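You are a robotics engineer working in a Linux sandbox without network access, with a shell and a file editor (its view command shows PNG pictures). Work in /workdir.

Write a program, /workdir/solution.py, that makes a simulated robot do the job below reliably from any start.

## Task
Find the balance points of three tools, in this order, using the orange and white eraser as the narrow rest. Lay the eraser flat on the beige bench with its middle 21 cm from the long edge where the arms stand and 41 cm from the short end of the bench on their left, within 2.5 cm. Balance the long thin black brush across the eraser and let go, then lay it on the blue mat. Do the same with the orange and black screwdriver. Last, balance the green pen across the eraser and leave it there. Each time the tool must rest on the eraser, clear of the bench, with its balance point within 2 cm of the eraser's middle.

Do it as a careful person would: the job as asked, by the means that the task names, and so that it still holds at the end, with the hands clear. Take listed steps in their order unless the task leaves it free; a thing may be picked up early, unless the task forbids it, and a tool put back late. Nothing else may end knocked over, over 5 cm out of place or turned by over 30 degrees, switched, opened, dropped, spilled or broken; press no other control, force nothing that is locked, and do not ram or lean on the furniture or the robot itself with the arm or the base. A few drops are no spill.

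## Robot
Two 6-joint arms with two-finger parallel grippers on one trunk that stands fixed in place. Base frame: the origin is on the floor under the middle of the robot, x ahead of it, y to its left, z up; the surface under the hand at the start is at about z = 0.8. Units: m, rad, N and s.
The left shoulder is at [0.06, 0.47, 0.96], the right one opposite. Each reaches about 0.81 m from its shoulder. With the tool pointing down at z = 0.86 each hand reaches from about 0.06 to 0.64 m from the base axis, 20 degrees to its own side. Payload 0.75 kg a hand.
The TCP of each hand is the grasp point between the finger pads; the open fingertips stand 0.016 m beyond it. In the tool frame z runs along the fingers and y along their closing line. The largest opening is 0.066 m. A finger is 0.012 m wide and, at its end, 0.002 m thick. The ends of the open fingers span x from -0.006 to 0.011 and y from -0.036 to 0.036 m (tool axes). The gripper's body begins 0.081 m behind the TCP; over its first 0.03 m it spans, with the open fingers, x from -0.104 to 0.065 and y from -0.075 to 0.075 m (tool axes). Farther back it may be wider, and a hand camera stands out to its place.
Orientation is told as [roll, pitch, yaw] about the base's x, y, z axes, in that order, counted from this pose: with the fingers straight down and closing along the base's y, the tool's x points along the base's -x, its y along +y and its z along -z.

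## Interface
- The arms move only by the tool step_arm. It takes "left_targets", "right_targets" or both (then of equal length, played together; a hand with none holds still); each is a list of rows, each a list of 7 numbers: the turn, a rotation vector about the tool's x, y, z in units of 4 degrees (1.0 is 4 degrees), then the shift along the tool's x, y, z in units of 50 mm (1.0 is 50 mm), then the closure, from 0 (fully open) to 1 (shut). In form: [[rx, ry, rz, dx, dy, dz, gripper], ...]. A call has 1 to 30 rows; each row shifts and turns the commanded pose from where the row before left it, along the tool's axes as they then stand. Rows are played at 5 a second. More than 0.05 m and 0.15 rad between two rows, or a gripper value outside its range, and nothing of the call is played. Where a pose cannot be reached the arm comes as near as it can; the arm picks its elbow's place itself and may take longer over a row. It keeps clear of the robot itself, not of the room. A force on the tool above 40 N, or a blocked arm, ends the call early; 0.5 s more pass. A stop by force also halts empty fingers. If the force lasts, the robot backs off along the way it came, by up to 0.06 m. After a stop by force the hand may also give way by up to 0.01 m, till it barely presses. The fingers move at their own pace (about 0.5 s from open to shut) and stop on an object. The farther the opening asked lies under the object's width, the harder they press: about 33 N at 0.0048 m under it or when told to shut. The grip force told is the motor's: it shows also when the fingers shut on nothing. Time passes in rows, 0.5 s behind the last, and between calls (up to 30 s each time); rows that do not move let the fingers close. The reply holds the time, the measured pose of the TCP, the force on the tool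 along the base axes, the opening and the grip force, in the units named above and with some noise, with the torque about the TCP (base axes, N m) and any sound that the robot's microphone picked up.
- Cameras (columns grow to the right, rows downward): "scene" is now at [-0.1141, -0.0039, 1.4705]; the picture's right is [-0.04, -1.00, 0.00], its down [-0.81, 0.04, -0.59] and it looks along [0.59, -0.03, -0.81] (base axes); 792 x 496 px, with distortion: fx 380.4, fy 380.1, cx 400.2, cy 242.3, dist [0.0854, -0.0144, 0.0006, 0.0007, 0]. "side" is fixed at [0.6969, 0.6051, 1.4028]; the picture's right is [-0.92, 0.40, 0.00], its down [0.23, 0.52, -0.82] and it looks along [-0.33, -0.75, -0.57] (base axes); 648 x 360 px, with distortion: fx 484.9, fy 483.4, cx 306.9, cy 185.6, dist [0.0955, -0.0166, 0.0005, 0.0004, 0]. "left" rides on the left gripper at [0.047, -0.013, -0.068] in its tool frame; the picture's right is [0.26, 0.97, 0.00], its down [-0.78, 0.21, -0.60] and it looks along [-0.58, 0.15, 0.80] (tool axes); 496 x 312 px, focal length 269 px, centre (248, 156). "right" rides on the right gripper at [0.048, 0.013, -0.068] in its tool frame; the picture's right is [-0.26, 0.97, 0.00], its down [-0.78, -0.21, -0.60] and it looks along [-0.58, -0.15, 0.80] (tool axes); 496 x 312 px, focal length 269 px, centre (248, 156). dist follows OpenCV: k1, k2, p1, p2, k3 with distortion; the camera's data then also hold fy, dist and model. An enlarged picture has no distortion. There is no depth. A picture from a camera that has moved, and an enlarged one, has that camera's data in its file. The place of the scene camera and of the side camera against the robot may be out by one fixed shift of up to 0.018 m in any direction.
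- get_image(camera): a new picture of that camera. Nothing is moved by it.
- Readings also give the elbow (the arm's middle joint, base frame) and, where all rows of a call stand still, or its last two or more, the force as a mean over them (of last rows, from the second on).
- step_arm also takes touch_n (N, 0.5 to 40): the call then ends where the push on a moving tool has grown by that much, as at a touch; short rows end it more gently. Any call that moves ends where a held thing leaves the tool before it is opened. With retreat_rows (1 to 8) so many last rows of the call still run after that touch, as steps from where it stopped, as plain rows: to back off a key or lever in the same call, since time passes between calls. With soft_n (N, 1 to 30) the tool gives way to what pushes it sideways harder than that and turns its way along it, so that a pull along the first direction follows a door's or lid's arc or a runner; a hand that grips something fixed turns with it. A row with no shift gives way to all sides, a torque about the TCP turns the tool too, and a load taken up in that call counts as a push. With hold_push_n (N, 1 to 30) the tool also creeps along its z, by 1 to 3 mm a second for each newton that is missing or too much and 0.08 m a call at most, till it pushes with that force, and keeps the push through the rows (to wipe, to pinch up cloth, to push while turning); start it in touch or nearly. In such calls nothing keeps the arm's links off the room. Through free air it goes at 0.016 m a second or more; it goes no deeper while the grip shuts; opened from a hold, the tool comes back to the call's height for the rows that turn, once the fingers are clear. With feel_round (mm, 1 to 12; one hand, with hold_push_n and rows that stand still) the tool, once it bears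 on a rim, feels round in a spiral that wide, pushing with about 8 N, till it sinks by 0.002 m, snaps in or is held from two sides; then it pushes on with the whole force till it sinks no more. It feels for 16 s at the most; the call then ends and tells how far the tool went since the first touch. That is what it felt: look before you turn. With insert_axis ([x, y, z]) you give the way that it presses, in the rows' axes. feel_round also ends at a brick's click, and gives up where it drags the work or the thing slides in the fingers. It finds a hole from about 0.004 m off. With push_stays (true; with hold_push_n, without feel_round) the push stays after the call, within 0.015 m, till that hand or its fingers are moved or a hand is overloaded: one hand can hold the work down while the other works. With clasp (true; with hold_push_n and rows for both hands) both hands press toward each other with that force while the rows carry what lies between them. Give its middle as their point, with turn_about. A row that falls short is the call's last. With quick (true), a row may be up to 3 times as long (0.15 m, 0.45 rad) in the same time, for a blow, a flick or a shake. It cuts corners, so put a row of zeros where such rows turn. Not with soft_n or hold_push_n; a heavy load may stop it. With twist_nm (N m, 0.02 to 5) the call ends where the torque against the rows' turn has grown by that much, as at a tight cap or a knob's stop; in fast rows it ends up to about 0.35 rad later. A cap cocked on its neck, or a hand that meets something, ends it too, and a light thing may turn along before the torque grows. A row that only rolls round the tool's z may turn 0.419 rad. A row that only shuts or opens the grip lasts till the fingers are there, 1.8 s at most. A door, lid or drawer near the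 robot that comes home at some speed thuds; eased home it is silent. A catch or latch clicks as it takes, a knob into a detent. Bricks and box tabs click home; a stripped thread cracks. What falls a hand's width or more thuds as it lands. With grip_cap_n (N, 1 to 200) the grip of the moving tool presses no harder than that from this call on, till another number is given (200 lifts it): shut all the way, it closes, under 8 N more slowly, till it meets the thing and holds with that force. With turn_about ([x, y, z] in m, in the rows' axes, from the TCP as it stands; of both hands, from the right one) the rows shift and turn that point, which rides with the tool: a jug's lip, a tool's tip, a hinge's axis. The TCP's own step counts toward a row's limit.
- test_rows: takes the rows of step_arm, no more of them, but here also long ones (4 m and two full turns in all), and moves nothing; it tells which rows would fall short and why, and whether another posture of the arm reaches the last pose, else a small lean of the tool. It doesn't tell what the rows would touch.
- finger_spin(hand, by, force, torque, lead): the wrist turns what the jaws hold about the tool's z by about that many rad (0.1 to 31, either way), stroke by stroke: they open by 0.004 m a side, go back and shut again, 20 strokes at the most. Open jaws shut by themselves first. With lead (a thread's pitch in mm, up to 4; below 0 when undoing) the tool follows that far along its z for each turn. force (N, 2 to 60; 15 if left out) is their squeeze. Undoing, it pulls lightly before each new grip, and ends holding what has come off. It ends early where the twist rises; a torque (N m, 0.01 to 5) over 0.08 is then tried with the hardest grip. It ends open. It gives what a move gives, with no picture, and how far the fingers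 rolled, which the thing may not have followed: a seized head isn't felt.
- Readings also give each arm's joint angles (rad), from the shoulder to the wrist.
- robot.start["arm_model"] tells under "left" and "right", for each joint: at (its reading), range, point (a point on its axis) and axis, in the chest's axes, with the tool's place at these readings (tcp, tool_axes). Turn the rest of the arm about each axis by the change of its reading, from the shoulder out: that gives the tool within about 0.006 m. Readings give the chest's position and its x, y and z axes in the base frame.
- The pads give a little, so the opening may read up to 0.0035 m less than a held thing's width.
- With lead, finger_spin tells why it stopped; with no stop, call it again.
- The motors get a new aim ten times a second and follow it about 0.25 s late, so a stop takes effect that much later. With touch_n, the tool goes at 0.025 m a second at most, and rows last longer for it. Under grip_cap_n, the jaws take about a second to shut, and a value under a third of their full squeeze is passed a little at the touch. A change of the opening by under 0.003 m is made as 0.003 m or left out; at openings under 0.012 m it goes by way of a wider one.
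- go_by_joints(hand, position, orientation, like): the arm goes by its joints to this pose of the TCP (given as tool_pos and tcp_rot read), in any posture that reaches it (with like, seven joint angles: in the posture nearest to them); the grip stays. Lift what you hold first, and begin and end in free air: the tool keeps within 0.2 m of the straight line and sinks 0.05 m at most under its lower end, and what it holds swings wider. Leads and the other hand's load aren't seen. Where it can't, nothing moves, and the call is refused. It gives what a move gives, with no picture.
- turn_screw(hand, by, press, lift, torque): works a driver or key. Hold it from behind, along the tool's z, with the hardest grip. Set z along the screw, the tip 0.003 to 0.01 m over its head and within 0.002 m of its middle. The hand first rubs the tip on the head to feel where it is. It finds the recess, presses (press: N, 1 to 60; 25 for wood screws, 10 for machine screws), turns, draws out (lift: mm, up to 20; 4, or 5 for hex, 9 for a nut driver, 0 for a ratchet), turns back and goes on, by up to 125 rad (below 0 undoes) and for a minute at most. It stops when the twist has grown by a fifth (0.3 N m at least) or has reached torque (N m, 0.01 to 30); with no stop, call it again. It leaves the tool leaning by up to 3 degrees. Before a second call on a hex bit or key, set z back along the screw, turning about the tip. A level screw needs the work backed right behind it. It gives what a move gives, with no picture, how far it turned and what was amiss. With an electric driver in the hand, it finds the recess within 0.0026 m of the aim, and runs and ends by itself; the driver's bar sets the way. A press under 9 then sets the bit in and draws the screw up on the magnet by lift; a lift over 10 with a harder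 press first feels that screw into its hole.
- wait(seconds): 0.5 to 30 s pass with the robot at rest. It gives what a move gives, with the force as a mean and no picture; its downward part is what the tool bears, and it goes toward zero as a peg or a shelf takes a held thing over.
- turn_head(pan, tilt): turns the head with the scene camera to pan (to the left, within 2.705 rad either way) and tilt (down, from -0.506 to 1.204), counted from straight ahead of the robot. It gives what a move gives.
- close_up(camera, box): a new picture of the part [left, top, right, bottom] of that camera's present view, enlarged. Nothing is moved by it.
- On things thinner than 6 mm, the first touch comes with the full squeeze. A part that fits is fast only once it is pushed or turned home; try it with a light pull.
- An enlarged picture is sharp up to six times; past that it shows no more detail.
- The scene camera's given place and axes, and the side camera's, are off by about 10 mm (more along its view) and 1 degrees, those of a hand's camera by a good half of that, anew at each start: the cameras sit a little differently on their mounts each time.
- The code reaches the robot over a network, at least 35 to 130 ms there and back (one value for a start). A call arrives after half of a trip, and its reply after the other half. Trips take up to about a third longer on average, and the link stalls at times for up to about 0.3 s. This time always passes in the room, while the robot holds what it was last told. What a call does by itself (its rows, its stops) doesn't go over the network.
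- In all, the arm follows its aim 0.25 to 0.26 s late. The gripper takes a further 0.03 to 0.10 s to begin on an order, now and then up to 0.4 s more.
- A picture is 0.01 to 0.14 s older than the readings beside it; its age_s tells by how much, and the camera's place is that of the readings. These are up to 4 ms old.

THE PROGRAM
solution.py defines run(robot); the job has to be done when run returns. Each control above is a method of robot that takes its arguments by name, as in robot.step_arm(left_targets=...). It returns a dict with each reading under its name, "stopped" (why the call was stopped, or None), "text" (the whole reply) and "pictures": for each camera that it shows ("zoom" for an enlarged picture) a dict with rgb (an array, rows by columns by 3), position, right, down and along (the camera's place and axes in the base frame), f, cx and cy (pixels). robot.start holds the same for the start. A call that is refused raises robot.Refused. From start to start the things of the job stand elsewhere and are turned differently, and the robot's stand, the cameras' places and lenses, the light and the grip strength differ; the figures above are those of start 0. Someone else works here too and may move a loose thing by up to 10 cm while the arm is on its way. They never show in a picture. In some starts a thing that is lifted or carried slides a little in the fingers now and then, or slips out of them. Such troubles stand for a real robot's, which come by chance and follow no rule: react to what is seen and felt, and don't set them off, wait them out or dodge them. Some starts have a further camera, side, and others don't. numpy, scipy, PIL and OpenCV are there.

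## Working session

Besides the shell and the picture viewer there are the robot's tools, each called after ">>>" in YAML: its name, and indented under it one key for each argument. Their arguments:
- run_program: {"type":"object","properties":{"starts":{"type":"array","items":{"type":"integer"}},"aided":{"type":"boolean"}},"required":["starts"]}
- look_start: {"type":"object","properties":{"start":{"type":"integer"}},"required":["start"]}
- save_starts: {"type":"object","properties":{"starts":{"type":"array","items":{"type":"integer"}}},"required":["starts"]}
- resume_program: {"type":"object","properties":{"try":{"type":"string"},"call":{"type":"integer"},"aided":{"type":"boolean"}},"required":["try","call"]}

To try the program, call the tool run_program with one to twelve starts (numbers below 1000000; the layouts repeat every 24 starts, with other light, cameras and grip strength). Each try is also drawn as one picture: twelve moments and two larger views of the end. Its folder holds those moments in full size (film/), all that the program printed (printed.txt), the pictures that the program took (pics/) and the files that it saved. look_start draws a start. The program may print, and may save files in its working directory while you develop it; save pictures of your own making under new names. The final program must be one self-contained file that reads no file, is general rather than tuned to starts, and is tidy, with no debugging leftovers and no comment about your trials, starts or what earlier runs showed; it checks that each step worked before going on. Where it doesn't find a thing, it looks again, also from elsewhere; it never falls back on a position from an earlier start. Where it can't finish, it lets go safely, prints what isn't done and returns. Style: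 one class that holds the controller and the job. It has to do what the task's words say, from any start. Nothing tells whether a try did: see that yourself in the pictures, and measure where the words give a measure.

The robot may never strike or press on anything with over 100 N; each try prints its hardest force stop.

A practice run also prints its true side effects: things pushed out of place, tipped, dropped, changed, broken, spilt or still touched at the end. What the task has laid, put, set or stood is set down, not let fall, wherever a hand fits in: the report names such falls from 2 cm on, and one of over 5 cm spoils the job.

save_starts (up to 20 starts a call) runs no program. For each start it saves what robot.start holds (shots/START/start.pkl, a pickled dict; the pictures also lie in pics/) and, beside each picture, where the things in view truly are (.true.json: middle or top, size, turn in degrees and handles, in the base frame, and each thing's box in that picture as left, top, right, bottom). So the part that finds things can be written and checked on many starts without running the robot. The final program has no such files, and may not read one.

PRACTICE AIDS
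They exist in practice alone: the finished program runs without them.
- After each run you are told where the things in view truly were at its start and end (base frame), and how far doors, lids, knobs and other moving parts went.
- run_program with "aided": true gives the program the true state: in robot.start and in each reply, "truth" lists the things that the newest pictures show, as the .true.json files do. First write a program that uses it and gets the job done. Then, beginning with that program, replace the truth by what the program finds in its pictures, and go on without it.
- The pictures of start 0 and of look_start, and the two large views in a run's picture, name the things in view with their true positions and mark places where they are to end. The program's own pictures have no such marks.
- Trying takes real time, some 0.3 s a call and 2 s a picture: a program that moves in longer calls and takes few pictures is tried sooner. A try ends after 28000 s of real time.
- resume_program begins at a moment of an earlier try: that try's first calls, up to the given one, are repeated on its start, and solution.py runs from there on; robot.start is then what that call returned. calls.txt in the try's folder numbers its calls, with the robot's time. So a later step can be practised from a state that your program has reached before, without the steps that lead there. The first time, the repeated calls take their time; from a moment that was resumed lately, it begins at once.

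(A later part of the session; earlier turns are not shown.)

>>> run_program:
  starts: [0]
  aided: true

```text
start 0: the program ran to its end; ended at 20 s after 26 calls; force stops 0; side effects: none; picture: runs/002_start0/film.png
truly, at the start (base frame, m): eraser middle [0.277, -0.063, 0.806], turned 180.0 degrees; test bench top [0.61, -0.55, 0.8], turned 180.0 degrees; flux brush middle [0.401, -0.018, 0.804], turned 180.0 degrees; rework mat top [0.662, -0.111, 0.802], turned 80.0 degrees; cross screwdriver middle [0.321, 0.198, 0.815], turned 180.0 degrees; pen middle [0.441, -0.23, 0.805], turned 180.0 degrees; rework mat middle [0.662, -0.111, 0.801], turned 80.0 degrees
truly, at the end (base frame, m): eraser middle [0.277, -0.063, 0.806], turned 180.0 degrees; test bench top [0.61, -0.55, 0.8], turned 180.0 degrees; flux brush middle [0.401, -0.018, 0.804], turned 180.0 degrees; rework mat top [0.662, -0.111, 0.802], turned 80.0 degrees; cross screwdriver middle [0.321, 0.198, 0.815], turned 180.0 degrees; pen middle [0.441, -0.23, 0.805], turned 180.0 degrees; small board tray middle [0.612, -0.475, 0.832], turned 180.0 degrees; rework mat middle [0.662, -0.111, 0.801], turned 80.0 degrees; sponge middle [0.78, 0.23, 0.816]
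]), 'down': array([0.778 , 0.2033, 0.5946]), 'along': array([ 0.5726,  0.1603, -0.804 ]), 'f': 269.1, 'cx': 248.0, 'cy': 156.0, 'age_s': 0.107, 'rgb': (312, 496, 3)}
gbj 14.4 [] None
time: 14.4
left_tool_pos: [0.3288, 0.2688, 0.8602]
left_tcp_rot: [-0.003, 0.006, -1.566]
left_force: [2.5, -1.6, 6.1]
left_torque: [0.27, 0.28, 0.03]
left_grip_width: 0.0659
left_grip_force: 0.1
left_joint angles: [0.644, 0.148, 0.0, 2.101, -0.003, 0.899, -0.92]
left_elbow: [0.142, 0.408, 1.2479]
right_tool_pos: [0.3162, -0.405, 1.0802]
right_tcp_rot: [0.002, 0.021, 0.0]
right_force: [12.8, 4.1, 5.8]
right_torque: [-0.01, -0.19, -0.02]
right_grip_width: 0.0659
right_grip_force: 0.1
right_joint angles: [0.243, -0.298, 0.0, 1.817, 0.007, 1.642, 0.241]
right_elbow: [0.0301, -0.477, 1.264]
chest position: [-0.0, -0.0, 0.9599]
chest axes: [[1.0, 0.0, 0.0], [0.0, 1.0, 0.0], [0.0, 0.0, 1.0]]
head pan, tilt: [-0.002, 0.901]
img None ['left'] None
gbj 15.5 [] None
gbj 17.6 [] None
time: 17.6
left_tool_pos: [0.3994, 0.0245, 0.8621]
left_tcp_rot: [-0.007, 0.016, -1.572]
left_force: [-16.3, 22.0, -1.7]
left_torque: [-0.24, -0.27, -0.06]
left_grip_width: 0.0659
left_grip_force: 0.0
left_joint angles: [0.922, 0.866, 0.0, 0.862, -0.003, 1.431, -0.651]
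left_elbow: [0.2221, 0.257, 1.1091]
right_tool_pos: [0.3162, -0.4052, 1.0802]
right_tcp_rot: [0.002, 0.021, 0.0]
right_force: [13.0, 4.5, 5.6]
right_torque: [-0.04, -0.2, -0.04]
right_grip_width: 0.0659
right_grip_force: 0.1
right_joint angles: [0.241, -0.298, 0.0, 1.817, 0.007, 1.642, 0.241]
right_elbow: [0.0301, -0.477, 1.264]
chest position: [-0.0, -0.0, 0.9599]
chest axes: [[1.0, 0.0, 0.0], [0.0, 1.0, 0.0], [0.0, 0.0, 1.0]]
head pan, tilt: [-0.002, 0.901]
img None ['left'] None
gbj 19.5 [] None
time: 19.5
left_tool_pos: [0.3998, 0.0235, 0.8612]
left_tcp_rot: [-0.007, 0.016, -1.572]
left_force: [-17.6, 21.7, -1.3]
left_torque: [-0.22, -0.27, -0.05]
left_grip_width: 0.0659
left_grip_force: 0.0
left_joint angles: [0.922, 0.873, 0.0, 0.853, -0.003, 1.435, -0.651]
left_elbow: [0.2222, 0.257, 1.1071]
right_tool_pos: [0.4353, -0.2739, 0.8664]
right_tcp_rot: [0.014, 0.007, 1.564]
right_force: [-12.6, -6.7, 2.2]
right_torque: [-0.1, 0.34, -0.07]
right_grip_width: 0.0659
right_grip_force: 0.0
right_joint angles: [0.482, 0.38, 0.0, 1.714, 0.0, 1.061, -1.084]
right_elbow: [0.2081, -0.3931, 1.2161]
chest position: [-0.0, -0.0, 0.9599]
chest axes: [[1.0, 0.0, 0.0], [0.0, 1.0, 0.0], [0.0, 0.0, 1.0]]
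head pan, tilt: [-0.002, 0.901]
img None ['right'] None
```

```bash
cd /workdir; ls -R runs/002_start0 | head -80; cat runs/002_start0/calls.txt; head -c 14000 runs/002_start0/printed.txt | grep -v -e elbow -e chest -e grip_ | cut -c1-900
```

```text
runs/002_start0:
calls.txt
film
film.png
log.pkl
pics
printed.txt
solution.py

runs/002_start0/film:
00_0s.png
01_0s.png
02_5s.png
03_5s.png
04_8s.png
05_8s.png
06_14s.png
07_14s.png
08_19s.png
09_19s.png
10_20s.png
11_20s.png

runs/002_start0/pics:
000_left.json
000_left.png
000_right.json
000_right.png
000_scene.json
000_scene.png
000_side.json
000_side.png
010_scene.json
010_scene.png
011_zoom.json
011_zoom.png
012_zoom.json
012_zoom.png
013_zoom.json
013_zoom.png
014_zoom.json
014_zoom.png
019_left.json
019_left.png
020_zoom.json
020_zoom.png
023_left.json
023_left.png
026_left.json
026_left.png
029_right.json
029_right.png
1 0.8 s step_arm
2 1.6 s step_arm
3 2.4 s step_arm
4 3.2 s step_arm
5 5.4 s step_arm
6 6.2 s step_arm
7 7.0 s step_arm
8 7.8 s step_arm
9 7.9 s get_image
10 8.0 s close_up
11 8.1 s close_up
12 8.2 s close_up
13 8.3 s close_up
14 8.4 s test_rows
15 9.5 s wait
16 10.6 s turn_head
17 12.1 s go_by_joints
18 12.2 s get_image
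19 12.3 s close_up
20 14.4 s go_by_joints
21 14.5 s get_image
22 15.5 s go_by_joints
23 17.6 s go_by_joints
24 17.7 s get_image
25 19.5 s go_by_joints
26 19.6 s get_image
[{'name': 'eraser', 'centre': [0.277, -0.063, 0.806], 'size': [0.062, 0.022, 0.012], 'yaw': 180.0, 'tilt': 0, 'foot_top_z': [0.8, 0.812]}, {'name': 'test bench', 'top': [0.61, -0.55, 0.8], 'size': [0.78, 1.7], 'yaw': 180.0}, {'name': 'flux brush', 'centre': [0.401, -0.018, 0.804], 'size': [0.16, 0.017, 0.009], 'yaw': 180.0, 'tilt': 0, 'foot_top_z': [0.8, 0.809]}, {'name': 'rework mat', 'top': [0.662, -0.111, 0.802], 'size': [0.24, 0.18], 'yaw': 80.0}, {'name': 'cross screwdriver', 'centre': [0.321, 0.198, 0.815], 'size': [0.204, 0.034, 0.031], 'yaw': 180.0, 'tilt': 0, 'foot_top_z': [0.8, 0.831], 'handles': [[0.378, 0.198, 0.815]]}, {'name': 'pen', 'centre': [0.441, -0.23, 0.805], 'size': [0.142, 0.012, 0.01], 'yaw': 180.0, 'tilt': 0, 'foot_top_z': [0.8, 0.81]}, {'name': 'rework mat', 'centre': [0.662, -0.111, 0.801], 'size': [0.26, 0.2, 0.003], 'yaw': 80.0, 'tilt': 0, 'foot_top_z': [0.8,
zero 0.8 [] None
time: 0.8
left_tool_pos: [0.3481, 0.0683, 1.031]
left_tcp_rot: [0.012, 0.009, -0.002]
left_force: [-1.9, 2.6, -1.8]
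left_mean force: [-1.34, 2.49, -1.53]
left_torque: [-0.11, 0.04, -0.06]
left_joint angles: [0.949, 0.517, 0.0, 0.922, 0.0, 1.717, 0.948]
right_tool_pos: [0.314, -0.1644, 1.0807]
right_tcp_rot: [-0.007, 0.009, 0.0]
right_force: [-2.9, -2.7, -2.3]
right_mean force: [-2.16, -1.62, -1.43]
right_torque: [0.0, -0.09, -0.04]
right_joint angles: [0.876, 0.141, 0.0, 1.323, 0.003, 1.689, 0.876]
right joints allow a turn about the tool's z of: [2.094, -3.84]
head pan, tilt: [-0.044, 0.939]
zero 1.6 [] None
[0.314, -0.1644, 1.0807] [-0.007, 0.009, 0.0] [-3.5, -2.2, -1.9]
zero 2.4 [] None
[0.314, -0.1644, 1.0807] [-0.007, 0.009, 0.0] [-2.5, -2.1, -1.7]
zero 3.2 [] None
[0.314, -0.1644, 1.0807] [-0.007, 0.009, 0.0] [-3.3, -2.2, -1.8]
away 5.4 [] None
time: 5.4
left_tool_pos: [0.3525, 0.3866, 1.0326]
left_tcp_rot: [0.003, 0.019, -0.003]
left_force: [13.7, -3.6, 4.2]
left_torque: [0.15, 0.28, 0.02]
left_joint angles: [0.278, -0.162, 0.0, 1.845, 0.002, 1.48, 0.272]
right_tool_pos: [0.3169, -0.4038, 1.0806]
right_tcp_rot: [0.003, 0.019, 0.004]
right_force: [12.8, 3.6, 6.4]
right_torque: [0.06, -0.36, -0.04]
right_joint angles: [0.246, -0.297, 0.0, 1.813, 0.007, 1.642, 0.244]
left joints allow a turn about the tool's z of: [3.316, -2.793]
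right joints allow a turn about the tool's z of: [2.793, -3.142]
head pan, tilt: [-0.044, 0.939]
zero 6.2 [] None
[0.3162, -0.405, 1.0802] [0.002, 0.021, 0.0] [13.5, 4.7, 6.0]
zero 7.0 [] None
[0.3162, -0.405, 1.0802] [0.002, 0.021, 0.0] [13.0, 4.7, 6.4]
zero 7.8 [] None
[0.3162, -0.405, 1.0802] [0.002, 0.021, 0.0] [12.4, 4.9, 5.1]
img None ['scene'] None
taken
dict_keys(['stopped', 'text', 'taken', 'truth', 'pictures'])
[{'name': 'eraser', 'centre': [0.277, -0.063, 0.806], 'size': [0.062, 0.022, 0.012], 'yaw': 180.0, 'tilt': 0, 'foot_top_z': [0.8, 0.812]}, {'name': 'test bench', 'top': [0.61, -0.55, 0.8], 'size': [0.78, 1.7], 'yaw': 180.0}, {'name': 'flux brush', 'centre': [0.401, -0.018, 0.804], 'size': [0.16, 0.017, 0.009], 'yaw': 180.0, 'tilt': 0, 'foot_top_z': [0.8, 0.809]}, {'name': 'rework mat', 'top': [0.662, -0.111, 0.802], 'size': [0.24, 0.18], 'yaw': 80.0}, {'name': 'cross screwdriver', 'centre': [0.321, 0.198, 0.815], 'size': [0.204, 0.034, 0.031], 'yaw': 180.0, 'tilt': 0, 'foot_top_z': [0.8, 0.831], 'handles': [[0.378, 0.198, 0.815]]}, {'name': 'pen', 'centre': [0.441, -0.23, 0.805], 'size': [0.142, 0.012, 0.01], 'yaw': 180.0, 'tilt': 0, 'foot_top_z': [0.8, 0.81]}, {'name': 'small board tray', 'centre': [0.612, -0.475, 0.832], 'size': [0.267, 0.258, 0.065], 'yaw': 180.0, 'tilt': 0, 'foot_top
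zoom None ['zoom'] None
4.99 times; it has an f, cx and cy of its own
{'position': array([-0.1141, -0.004 ,  1.4705]), 'right': array([-0.043 , -0.9991,  0.    ]), 'down': array([-0.8058,  0.0347, -0.5912]), 'along': array([ 0.5907, -0.0254, -0.8065]), 'f': 1900.0, 'cx': 939.2, 'cy': 136.3, 'age_s': 0.101, 'rgb': (498, 792, 3)}
zoom None ['zoom'] None
4.75 times; it has an f, cx and cy of its own
{'position': array([-0.1141, -0.004 ,  1.4705]), 'right': array([-0.043 , -0.9991,  0.    ]), 'down': array([-0.8058,  0.0347, -0.5912]), 'along': array([ 0.5907, -0.0254, -0.8065]), 'f': 1806.8, 'cx': 373.3, 'cy': 224.4, 'age_s': 0.11, 'rgb': (498, 792, 3)}
zoom None ['zoom'] None
6.66 times; it has an f, cx and cy of its own
{'position': array([-0.1141, -0.004 ,  1.4705]), 'right': array([-0.043 , -0.9991,  0.    ]), 'down': array([-0.8058,  0.0347, -0.5912]), 'along': array([ 0.5907, -0.0254, -0.8065]), 'f': 2533.4, 'cx': -162.9, 'cy': 446.9, 'age_s': 0.1, 'rgb': (498, 792, 3)}
zoom None ['zoom'] None
6.26 times; it has an f, cx and cy of its own
{'position': array([-0.1141, -0.004 ,  1.4705]), 'right': array([-0.043 , -0.9991,  0.    ]), 'down': array([-0.8058,  0.0347, -0.5912]), 'along': array([ 0.5907, -0.0254, -0.8065]), 'f': 2382.1, 'cx': 1347.7, 'cy': -169.1, 'age_s': 0.119, 'rgb': (498, 792, 3)}
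test None [] None
{'stopped': None, 'text': 'right hand would fall short: row 1 (row 1: the arm is stretched; short by 0.254 m and 0.0 rad; no clear posture reaches the last pose from here)', 'right hand would fall short': 'row 1 (row 1: the arm is stretched; short by 0.254 m and 0.0 rad; no clear posture reaches the last pose from here)', 'truth': [{'name': 'eraser', 'centre': [0.277, -0.063, 0.806], 'size': [0.062, 0.022, 0.012], 'yaw': 180.0, 'tilt': 0, 'foot_top_z': [0.8, 0.812]}, {'name': 'test bench', 'top': [0.61, -0.55, 0.8], 'size': [0.78, 1.7], 'yaw': 180.0}, {'name': 'flux brush', 'centre': [0.401, -0.018, 0.804], 'size': [0.16, 0.017, 0.009], 'yaw': 180.0, 'tilt': 0, 'foot_top_z': [0.8, 0.809]}, {'name': 'rework mat', 'top': [0.662, -0.111, 0.802], 'size': [0.24, 0.18], 'yaw': 80.0}, {'name': 'cross screwdriver', 'centre': [0.321, 0.198, 0.815], 'size': [0.204, 0.034, 0.031], 'yaw': 180.0, 'ti
wait 9.5 [] None
time: 9.5
left_tool_pos: [0.3521, 0.388, 1.0324]
left_tcp_rot: [0.003, 0.021, -0.001]
left_force: [13.4, -5.5, 3.9]
left_mean force: [13.36, -4.76, 4.67]
left_torque: [0.2, 0.27, 0.04]
left_joint angles: [0.274, -0.166, 0.0, 1.848, 0.002, 1.48, 0.271]
right_tool_pos: [0.3162, -0.405, 1.0802]
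right_tcp_rot: [0.002, 0.021, 0.0]
right_force: [13.6, 4.5, 5.3]
right_mean force: [13.47, 4.64, 5.92]
right_torque: [0.0, -0.24, -0.01]
right_joint angles: [0.243, -0.297, 0.0, 1.817, 0.007, 1.642, 0.241]
head pan, tilt: [-0.044, 0.939]
head 10.6 [] None
time: 10.6
left_tool_pos: [0.3521, 0.388, 1.0324]
left_tcp_rot: [0.003, 0.021, -0.001]
left_force: [13.3, -4.2, 4.6]
left_torque: [0.16, 0.24, 0.07]
left_joint angles: [0.274, -0.166, 0.0, 1.848, 0.002, 1.48, 0.271]
right_tool_pos: [0.3162, -0.405, 1.0802]
right_tcp_rot: [0.002, 0.021, 0.0]
right_force: [12.9, 4.0, 5.4]
right_torque: [0.01, -0.21, -0.03]
right_joint angles: [0.243, -0.297, 0.0, 1.817, 0.007, 1.642, 0.241]
head pan, tilt: [-0.002, 0.901]
gbj 12.1 [] None
time: 12.1
left_tool_pos: [0.2802, 0.1994, 0.9199]
left_tcp_rot: [0.005, 0.004, 0.004]
left_force: [1.8, 0.1, 4.8]
left_torque: [0.22, 0.32, 0.03]
left_joint angles: [0.887, 0.077, 0.0, 1.96, 0.0, 1.112, 0.89]
right_tool_pos: [0.3162, -0.4051, 1.0802]
right_tcp_rot: [0.002, 0.021, 0.0]
right_force: [13.5, 5.3, 6.0]
right_torque: [0.0, -0.26, -0.05]
right_joint angles: [0.243, -0.298, 0.0, 1.817, 0.007, 1.642, 0.241]
head pan, tilt: [-0.002, 0.901]
img None ['left'] None
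zoom None ['zoom'] None
1.00 times; it has an f, cx and cy of its own
{'position': array([0.2339, 0.1851, 0.9864]), 'right': array([-0.2588,  0.9659,  0.0083]), 'down': array([0.778 , 0.2033, 0.5946]), 'along': array([ 0.5726,  0.1603, -0.804 ]), 'f': 269.1, 'cx': 248.0, 'cy': 156.0, 'age_s': 0.107, 'rgb': (312, 496, 3)}
gbj 14.4 [] None
time: 14.4
left_tool_pos: [0.3288, 0.2688, 0.8602]
left_tcp_rot: [-0.003, 0.006, -1.566]
left_force: [2.5, -1.6, 6.1]
left_torque: [0.27, 0.28, 0.03]
left_joint angles: [0.644, 0.148, 0.0, 2.101, -0.003, 0.899, -0.92]
right_tool_pos: [0.3162, -0.405, 1.0802]
right_tcp_rot: [0.002, 0.021, 0.0]
right_force: [12.8, 4.1, 5.8]
right_torque: [-0.01, -0.19, -0.02]
right_joint angles: [0.243, -0.298, 0.0, 1.817, 0.007, 1.642, 0.241]
head pan, tilt: [-0.002, 0.901]
img None ['left'] None
gbj 15.5 [] None
gbj 17.6 [] None
time: 17.6
left_tool_pos: [0.3994, 0.0245, 0.8621]
left_tcp_rot: [-0.007, 0.016, -1.572]
left_force: [-16.3, 22.0, -1.7]
left_torque: [-0.24, -0.27, -0.06]
left_joint angles: [0.922, 0.866, 0.0, 0.862, -0.003, 1.431, -0.651]
right_tool_pos: [0.3162, -0.4052, 1.0802]
right_tcp_rot: [0.002, 0.021, 0.0]
right_force: [13.0, 4.5, 5.6]
right_torque: [-0.04, -0.2, -0.04]
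right_joint angles: [0.241, -0.298, 0.0, 1.817, 0.007, 1.642, 0.241]
head pan, tilt: [-0.002, 0.901]
img None ['left'] None
gbj 19.5 [] None
time: 19.5
left_tool_pos: [0.3998, 0.0235, 0.8612]
left_tcp_rot: [-0.007, 0.016, -1.572]
left_force: [-17.6, 21.7, -1.3]
left_torque: [-0.22, -0.27, -0.05]
left_joint angles: [0.922, 0.873, 0.0, 0.853, -0.003, 1.435, -0.651]
right_tool_pos: [0.4353, -0.2739, 0.8664]
right_tcp_rot: [0.014, 0.007, 1.564]
right_force: [-12.6, -6.7, 2.2]
right_torque: [-0.1, 0.34, -0.07]
right_joint angles: [0.482, 0.38, 0.0, 1.714, 0.0, 1.061, -1.084]
head pan, tilt: [-0.002, 0.901]
img None ['right'] None
```

View /workdir/runs/002_start0/film.png

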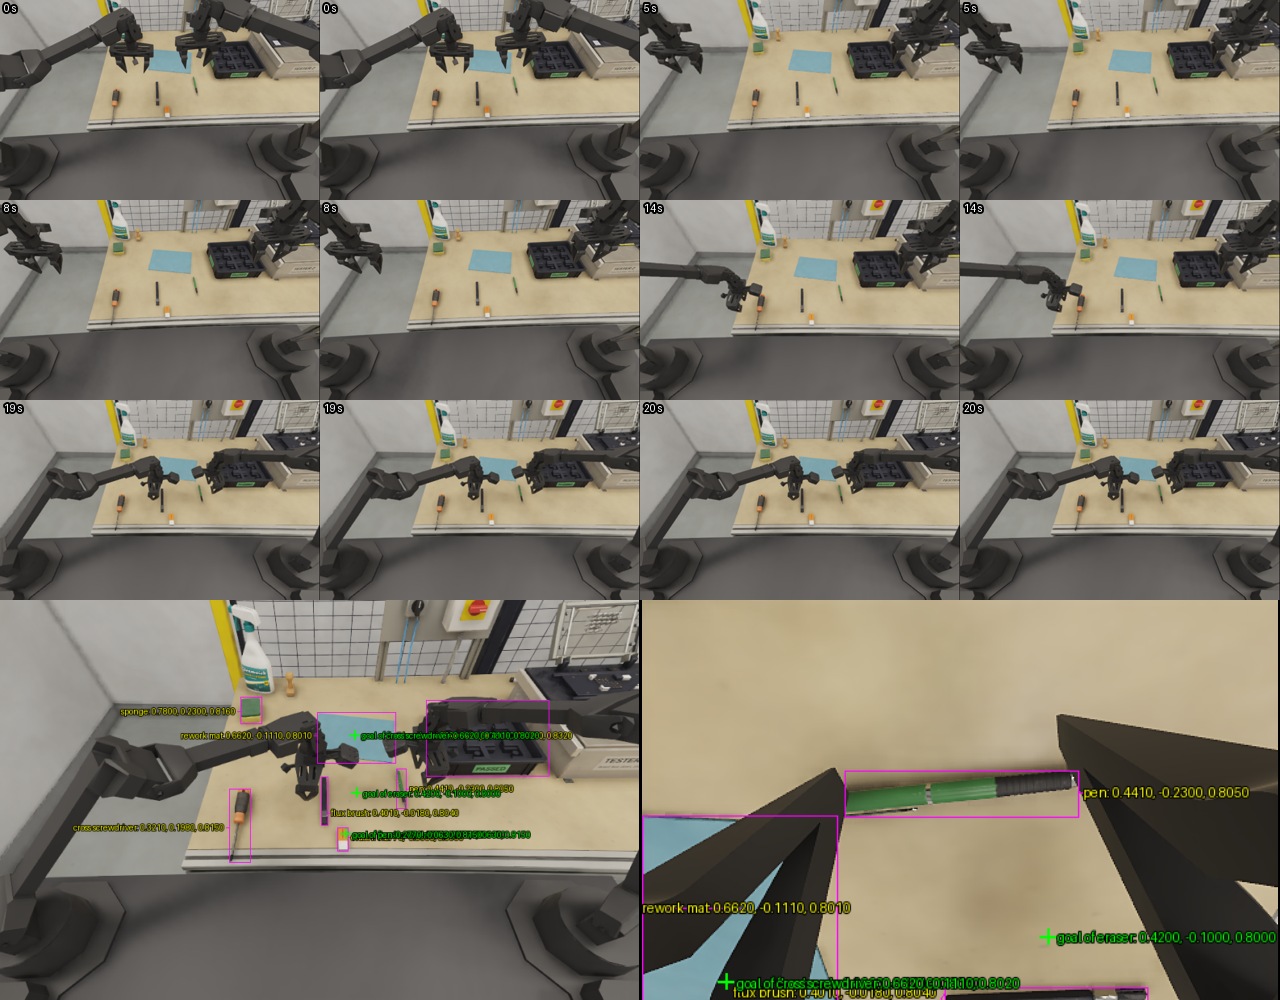

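```bash
cd /workdir && cat > mont.py <<'EOF'
import sys, cv2, numpy as np
def mont(ims, cols=2, w=None):
    if w: ims=[cv2.resize(i,(w,int(i.shape[0]*w/i.shape[1])),interpolation=cv2.INTER_AREA if w<i.shape[1] else cv2.INTER_CUBIC) for i in ims]
    H=max(i.shape[0] for i in ims); W=max(i.shape[1] for i in ims)
    rows=(len(ims)+cols-1)//cols
    out=np.zeros((rows*H,cols*W,3),np.uint8)
    for k,i in enumerate(ims):
        if i.ndim==2: i=np.dstack([i]*3)
        out[k//cols*H:k//cols*H+i.shape[0],k%cols*W:k%cols*W+i.shape[1]]=i
    return out
if __name__=='__main__':
    out,cols,w=sys.argv[1],int(sys.argv[2]),int(sys.argv[3])
    ims=[]
    for f in sys.argv[4:]:
        i=cv2.imread(f)
        if w: i=cv2.resize(i,(w,int(i.shape[0]*w/i.shape[1])),interpolation=cv2.INTER_AREA if w<i.shape[1] else cv2.INTER_CUBIC)
        cv2.putText(i,'/'.join(f.split('/')[-3::2]),(3,12),0,0.42,(0,0,255),1); ims.append(i)
    cv2.imwrite(out,mont(ims,cols))
EOF
python3 mont.py pics/a.png 2 0 runs/002_start0/pics/01[1-4]_zoom.png; python3 mont.py pics/b.png 2 744 runs/002_start0/pics/0{19,23,26}_left.png runs/002_start0/pics/029_right.png
```

```text
(no output)
```

View /workdir/pics/a.png

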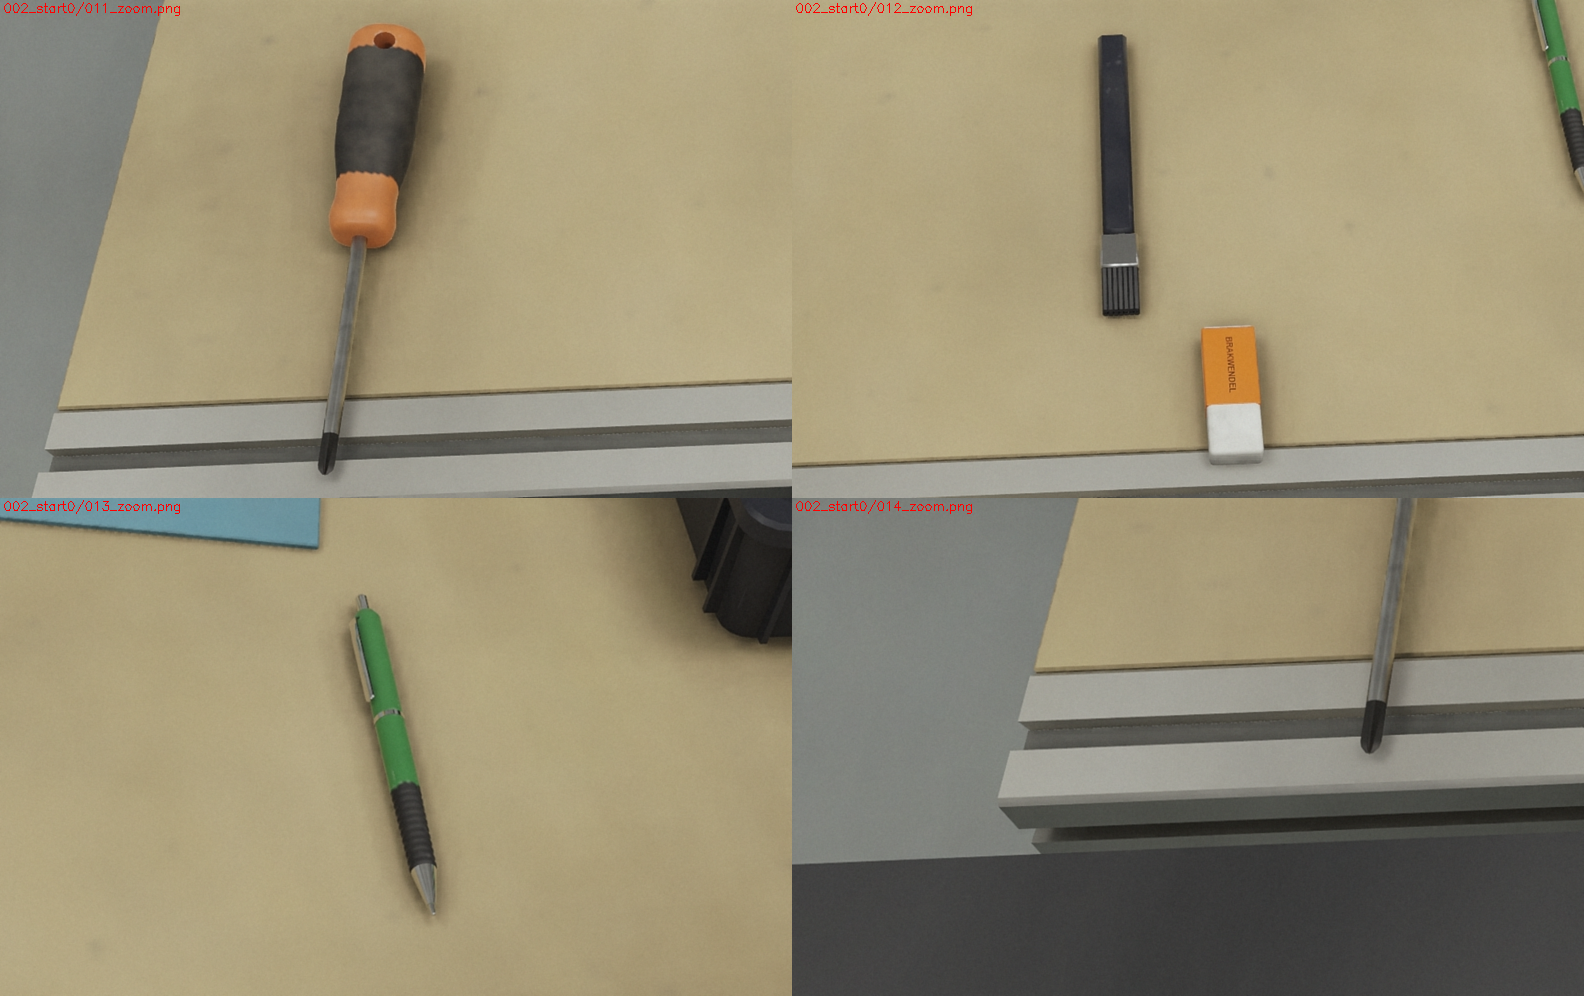

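View /workdir/pics/b.png

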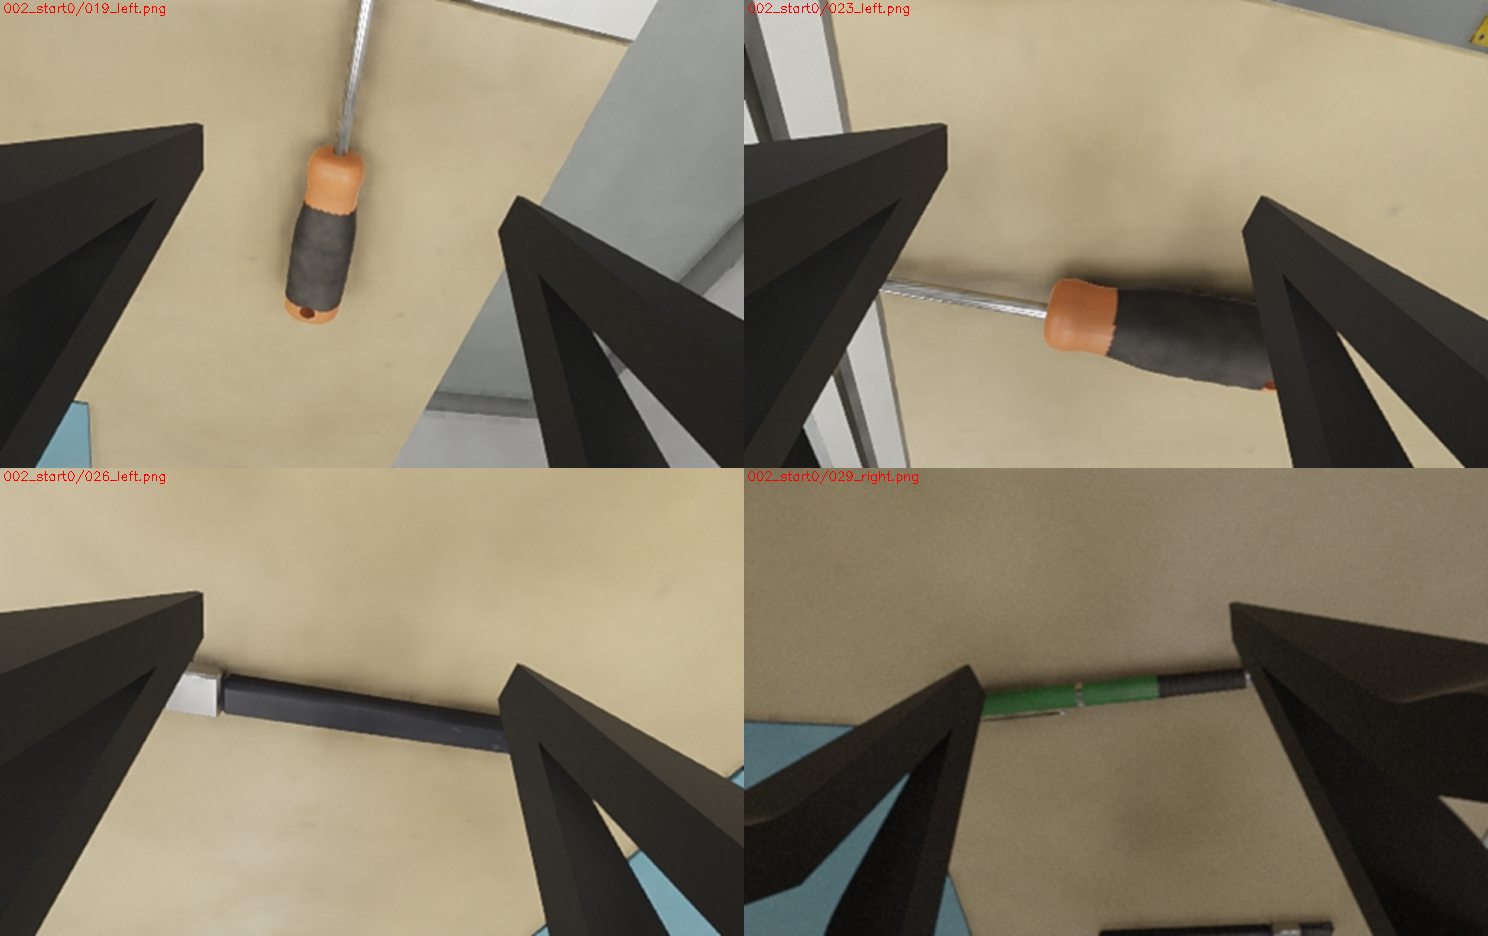

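```bash
cd /workdir && cat > dev.py <<'EOF'
import numpy as np, cv2, json, pickle
from mont import mont
def load(png):
    p=json.load(open(png[:-4]+'.json'))
    for k in ('position','right','down','along'): p[k]=np.array(p[k])
    p['rgb']=cv2.imread(png)[...,::-1].copy()
    return p
def proj(p,X):
    X=np.asarray(X,float); d=X-p['position']
    z=d@p['along']; x=d@p['right']/z; y=d@p['down']/z
    if 'dist' in p:
        k1,k2,p1,p2,k3=p['dist']; r=x*x+y*y; g=1+k1*r+k2*r*r+k3*r**3
        x,y=x*g+2*p1*x*y+p2*(r+2*x*x), y*g+p1*(r+2*y*y)+2*p2*x*y
    return np.stack([p['cx']+p['f']*x,p['cy']+p.get('fy',p['f'])*y],-1)
def unproj(p,uv,z):
    uv=np.asarray(uv,float).reshape(-1,1,2)
    K=np.array([[p['f'],0,p['cx']],[0,p.get('fy',p['f']),p['cy']],[0,0,1]])
    n=cv2.undistortPoints(uv,K,np.array(p.get('dist',[0]*5),float)).reshape(-1,2)
    d=n[:,:1]*p['right']+n[:,1:]*p['down']+p['along']
    return p['position']+d*((z-p['position'][2])/d[:,2])[:,None]
def rect(p,c,z,L=0.24,W=0.06,res=0.00016):
    s,t=np.meshgrid(np.arange(-L/2,L/2,res),np.arange(-W/2,W/2,res))
    X=np.stack([c[0]-s,c[1]+t,s*0+z],-1)
    uv=proj(p,X).astype(np.float32)
    im=cv2.remap(p['rgb'][...,::-1].copy(),uv[...,0],uv[...,1],cv2.INTER_CUBIC)
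    for k in range(-12,13):
        x=int(round((k*0.01+L/2)/res)); cv2.line(im,(x,0),(x,40),(0,0,255),1); cv2.putText(im,str(k*10),(x+2,12),0,0.4,(0,0,255))
    return im
EOF
python3 -c "
from dev import *
d='runs/002_start0/pics/'
a=load(d+'011_zoom.png');b=load(d+'012_zoom.png');c=load(d+'013_zoom.png');e=load(d+'014_zoom.png')
np.set_printoptions(precision=4,suppress=True)
S=unproj(a,[[387,30],[326,474]],0.8155);print(S,S.mean(0))
B=unproj(b,[[320,37],[329,315]],0.8045);print(B,B.mean(0))
E=unproj(b,[[436,325],[444,455]],0.812);print(E,E.mean(0))
P=unproj(c,[[362,97],[434,417]],0.805);print(P,P.mean(0))
print(unproj(e,[[243,170],[790,150],[207,300],[790,280]],0.8))
print(unproj(c,[[319,48]],0.803))
ims=[rect(a,S.mean(0),0.8155),rect(b,B.mean(0),0.8045),rect(b,E.mean(0),0.812),rect(c,P.mean(0),0.805)]
cv2.imwrite('pics/a.png',mont(ims,1))
"

```

```text
[[0.4349 0.2188 0.8155]
 [0.2174 0.2139 0.8155]] [0.3262 0.2163 0.8155]
[[ 0.4897 -0.0036  0.8045]
 [ 0.3251 -0.0033  0.8045]] [ 0.4074 -0.0035  0.8045]
[[ 0.3129 -0.0496  0.812 ]
 [ 0.2489 -0.0488  0.812 ]] [ 0.2809 -0.0492  0.812 ]
[[ 0.5222 -0.2218  0.805 ]
 [ 0.3771 -0.2214  0.805 ]] [ 0.4497 -0.2216  0.805 ]
[[0.2592 0.3294 0.8   ]
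 [0.259  0.1574 0.8   ]
 [0.2147 0.3301 0.8   ]
 [0.2138 0.1531 0.8   ]]
[[ 0.5496 -0.2107  0.803 ]]
```

View /workdir/pics/a.png

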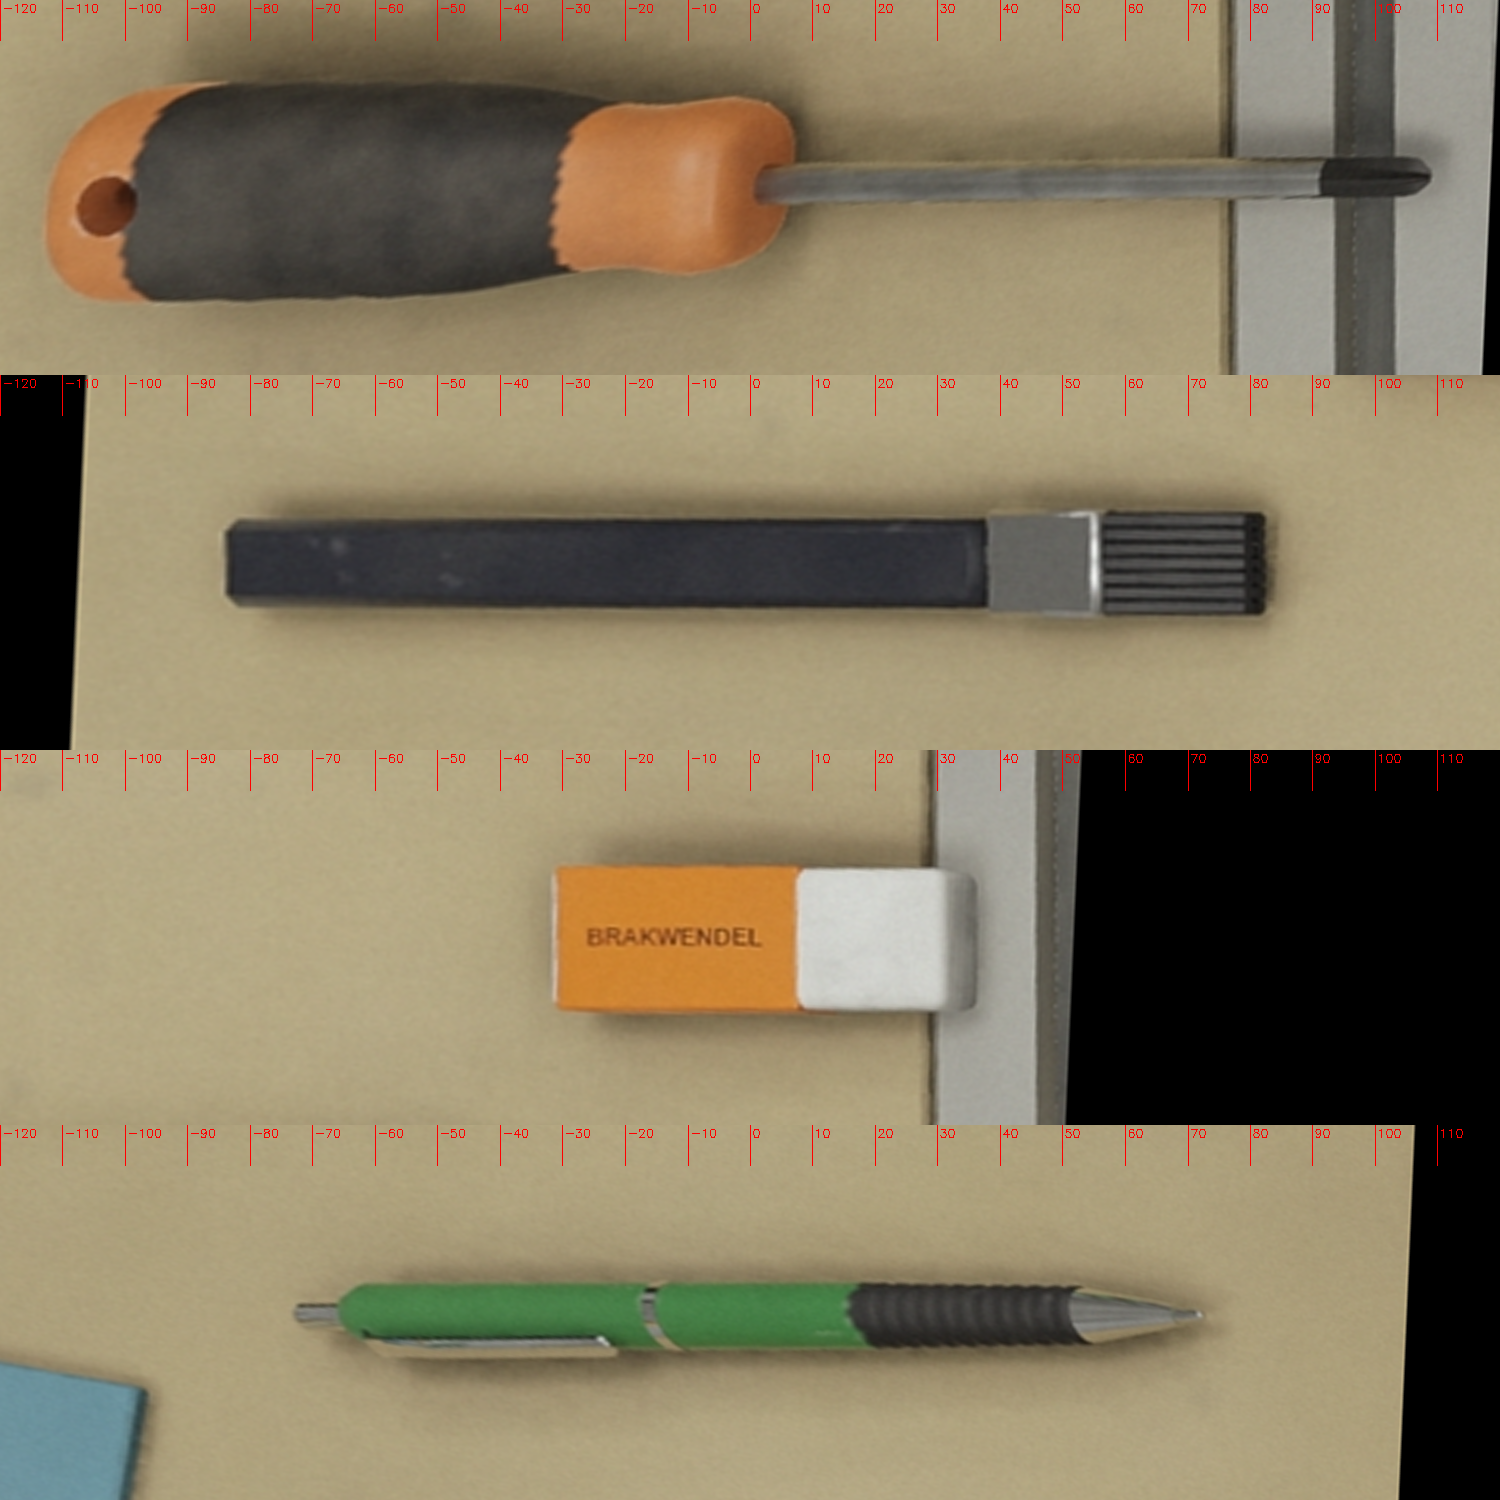

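```bash
cd /workdir && cat > base_dev.py <<'EOF'
import numpy as np, pickle, time
from scipy.spatial.transform import Rotation as Rot
np.set_printoptions(precision=4,suppress=True,linewidth=160)
R0=np.diag([-1.,1.,-1.])
def ori(yaw,tilt=0.): return Rot.from_euler('xyz',[0,-tilt,yaw]).as_matrix()@R0
class Dev:
    def __init__(s,robot):
        s.r=robot; s.last=robot.start; s.grip={'left':0.,'right':0.}; s.truth={}; s.upd(robot.start); s.log=[]
        s.cams={}
        for c in ('scene','side'):
            try: s.cams[c]=s.upd(robot.get_image(camera=c))['pictures'][c]
            except Exception as e: print(e)
    def upd(s,r):
        if 'left_tool_pos' in r: s.last=r
        for t in r.get('truth',[]):
            if 'centre' in t: s.truth[t['name'].split()[-1]]=t
            elif t['name']=='test bench': s.truth['bench']=t
        return r
    def pos(s,h): return np.array(s.last[h+'_tool_pos'])
    def rot(s,h): return Rot.from_euler('xyz',s.last[h+'_tcp_rot']).as_matrix()@R0
    def show(s,h,tag='',obj=None):
        l=s.last; t=''
        for o in (obj or '').split():
            q=s.truth[o]; t+=f" {o}: {q['centre']} yaw {q.get('yaw')} tilt {q.get('tilt')} {q['foot_top_z']}"
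        print(f"{l['time']:6.1f} {tag:8s}",l[h+'_tool_pos'],l[h+'_tcp_rot'],'F',l[h+'_force'],'T',l[h+'_torque'],'w',l[h+'_grip_width'],l[h+'_grip_force'],l['stopped'] or '',t)
    def step(s,h,rows,**k):
        return s.upd(s.r.step_arm(**{h+'_targets':[[float(x) for x in r] for r in rows]},**k))
    def shift(s,h,d,step=0.02,**k):
        d=np.asarray(d,float); n=max(1,int(np.ceil(np.linalg.norm(d)/step)))
        return s.step(h,[[0,0,0,*(s.rot(h).T@d/n/0.05),s.grip[h]]]*n,**k)
    def move(s,h,p,R,step=0.03,fix=1):
        for i in range(1+fix):
            p0=s.pos(h); Ra=s.rot(h); rv=Rot.from_matrix(Ra.T@R).as_rotvec(); d=np.asarray(p)-p0
            n=max(1,int(np.ceil(max(np.linalg.norm(d)/step,np.linalg.norm(rv)/0.13))))
            rows=[]
            for k in range(n):
                Rk=Ra@Rot.from_rotvec(rv*k/n).as_matrix()
                rows.append([*(rv/n/np.radians(4)),*(Rk.T@d/n/0.05),s.grip[h]])
            rows.append([0]*6+[s.grip[h]])
            for k in range(0,len(rows),30): s.step(h,rows[k:k+30])
    def open(s,h,w,n=3,**k):
        s.grip[h]=float(np.clip(1-w/0.066,0,1)); return s.step(h,[[0]*6+[s.grip[h]]]*n,**k)
    def zoom(s,cam,X,half=0.11,tag=''):
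        if cam not in s.cams: return
        p=s.cams[cam]; d=np.asarray(X)-p['position']; z=d@p['along']; x=d@p['right']/z; y=d@p['down']/z
        r=x*x+y*y; g=1+p['dist'][0]*r+p['dist'][1]*r*r if 'dist' in p else 1
        u=p['cx']+p['f']*x*g; v=p['cy']+p['f']*y*g; w=p['f']*half/z
        q=s.upd(s.r.close_up(camera=cam,box=[int(u-w),int(v-w*.6),int(u+w),int(v+w*.6)]))['pictures']['zoom']
        s.note(tag,cam,q); return q
    def pic(s,cam,tag=''):
        q=s.upd(s.r.get_image(camera=cam))['pictures'][cam]; s.note(tag,cam,q); return q
    def note(s,tag,cam,q):
        s.log.append(dict(tag=tag,cam=cam,pic=q,truth=dict(s.truth),last={k:v for k,v in s.last.items() if k not in('pictures','truth','text')}))
    def save(s): pickle.dump(s.log,open('log.pkl','wb'))
EOF
cat base_dev.py - > solution.py <<'EOF'
def run(robot):
    s=Dev(robot); h='right'
    s.move('left',[0.3,0.4,1.05],ori(0),fix=0)
    def pics(tag,c):
        s.pic(h,tag); s.zoom('scene',c,tag=tag); s.zoom('side',c,tag=tag)
    def pick(o,w,off=0):
        c=np.array(s.truth[o]['centre']); c[0]-=off
        s.grip[h]=1-w/0.066
        s.move(h,[c[0],c[1],0.89],ori(0)); s.show(h,'above',o); s.pic(h,'above '+o)
        s.move(h,[c[0],c[1],0.84],ori(0)); s.show(h,'near',o); pics('near '+o,c)
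        s.shift(h,[0,0,-0.01],0.003); s.show(h,'down',o)
        for i in range(14):
            z=s.pos(h)[2]; s.shift(h,[0,0,-0.002]); s.show(h,'down',o)
            if s.last[h+'_force'][2]>20: break
        pics('touch '+o,c)
        for i in range(12):
            z=s.pos(h)[2]; s.shift(h,[0,0,0.001]); s.show(h,'up',o)
            if s.last[h+'_force'][2]<0: break
        s.open(h,0,n=4,grip_cap_n=20); s.show(h,'shut',o); pics('shut '+o,c)
        for i in range(4):
            s.shift(h,[0,0,0.003]); s.show(h,'lift',o)
        s.shift(h,[0,0,0.04]); s.show(h,'lift',o); pics('lift '+o,c)
    def place(o,c,yaw,w):
        s.move(h,[c[0],c[1],0.87],ori(yaw)); s.show(h,'over',o)
        s.move(h,[c[0],c[1],c[2]+0.035],ori(yaw)); s.show(h,'over',o); pics('over '+o,c)
        r=s.shift(h,[0,0,-0.006],0.002); s.show(h,'pre',o)
        r=s.shift(h,[0,0,-0.03],0.0015,touch_n=4); print(r['text']); s.show(h,'touch',o)
        s.open(h,0,n=2); s.show(h,'rest',o); pics('set '+o,c)
        s.open(h,w); s.show(h,'open',o+' eraser'); pics('open '+o,c)
        s.shift(h,[0,0,0.06],0.01); s.show(h,'up',o+' eraser'); pics('left '+o,c)
    pick('eraser',0.045)
    place('eraser',[0.42,-0.1,0.8],0,0.04)
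    pick('brush',0.04,0.008)
    place('brush',np.array(s.truth['eraser']['centre'])+[0,0,0.006],np.pi/2,0.03)
    s.save()
EOF
```

```text
(no output)
```

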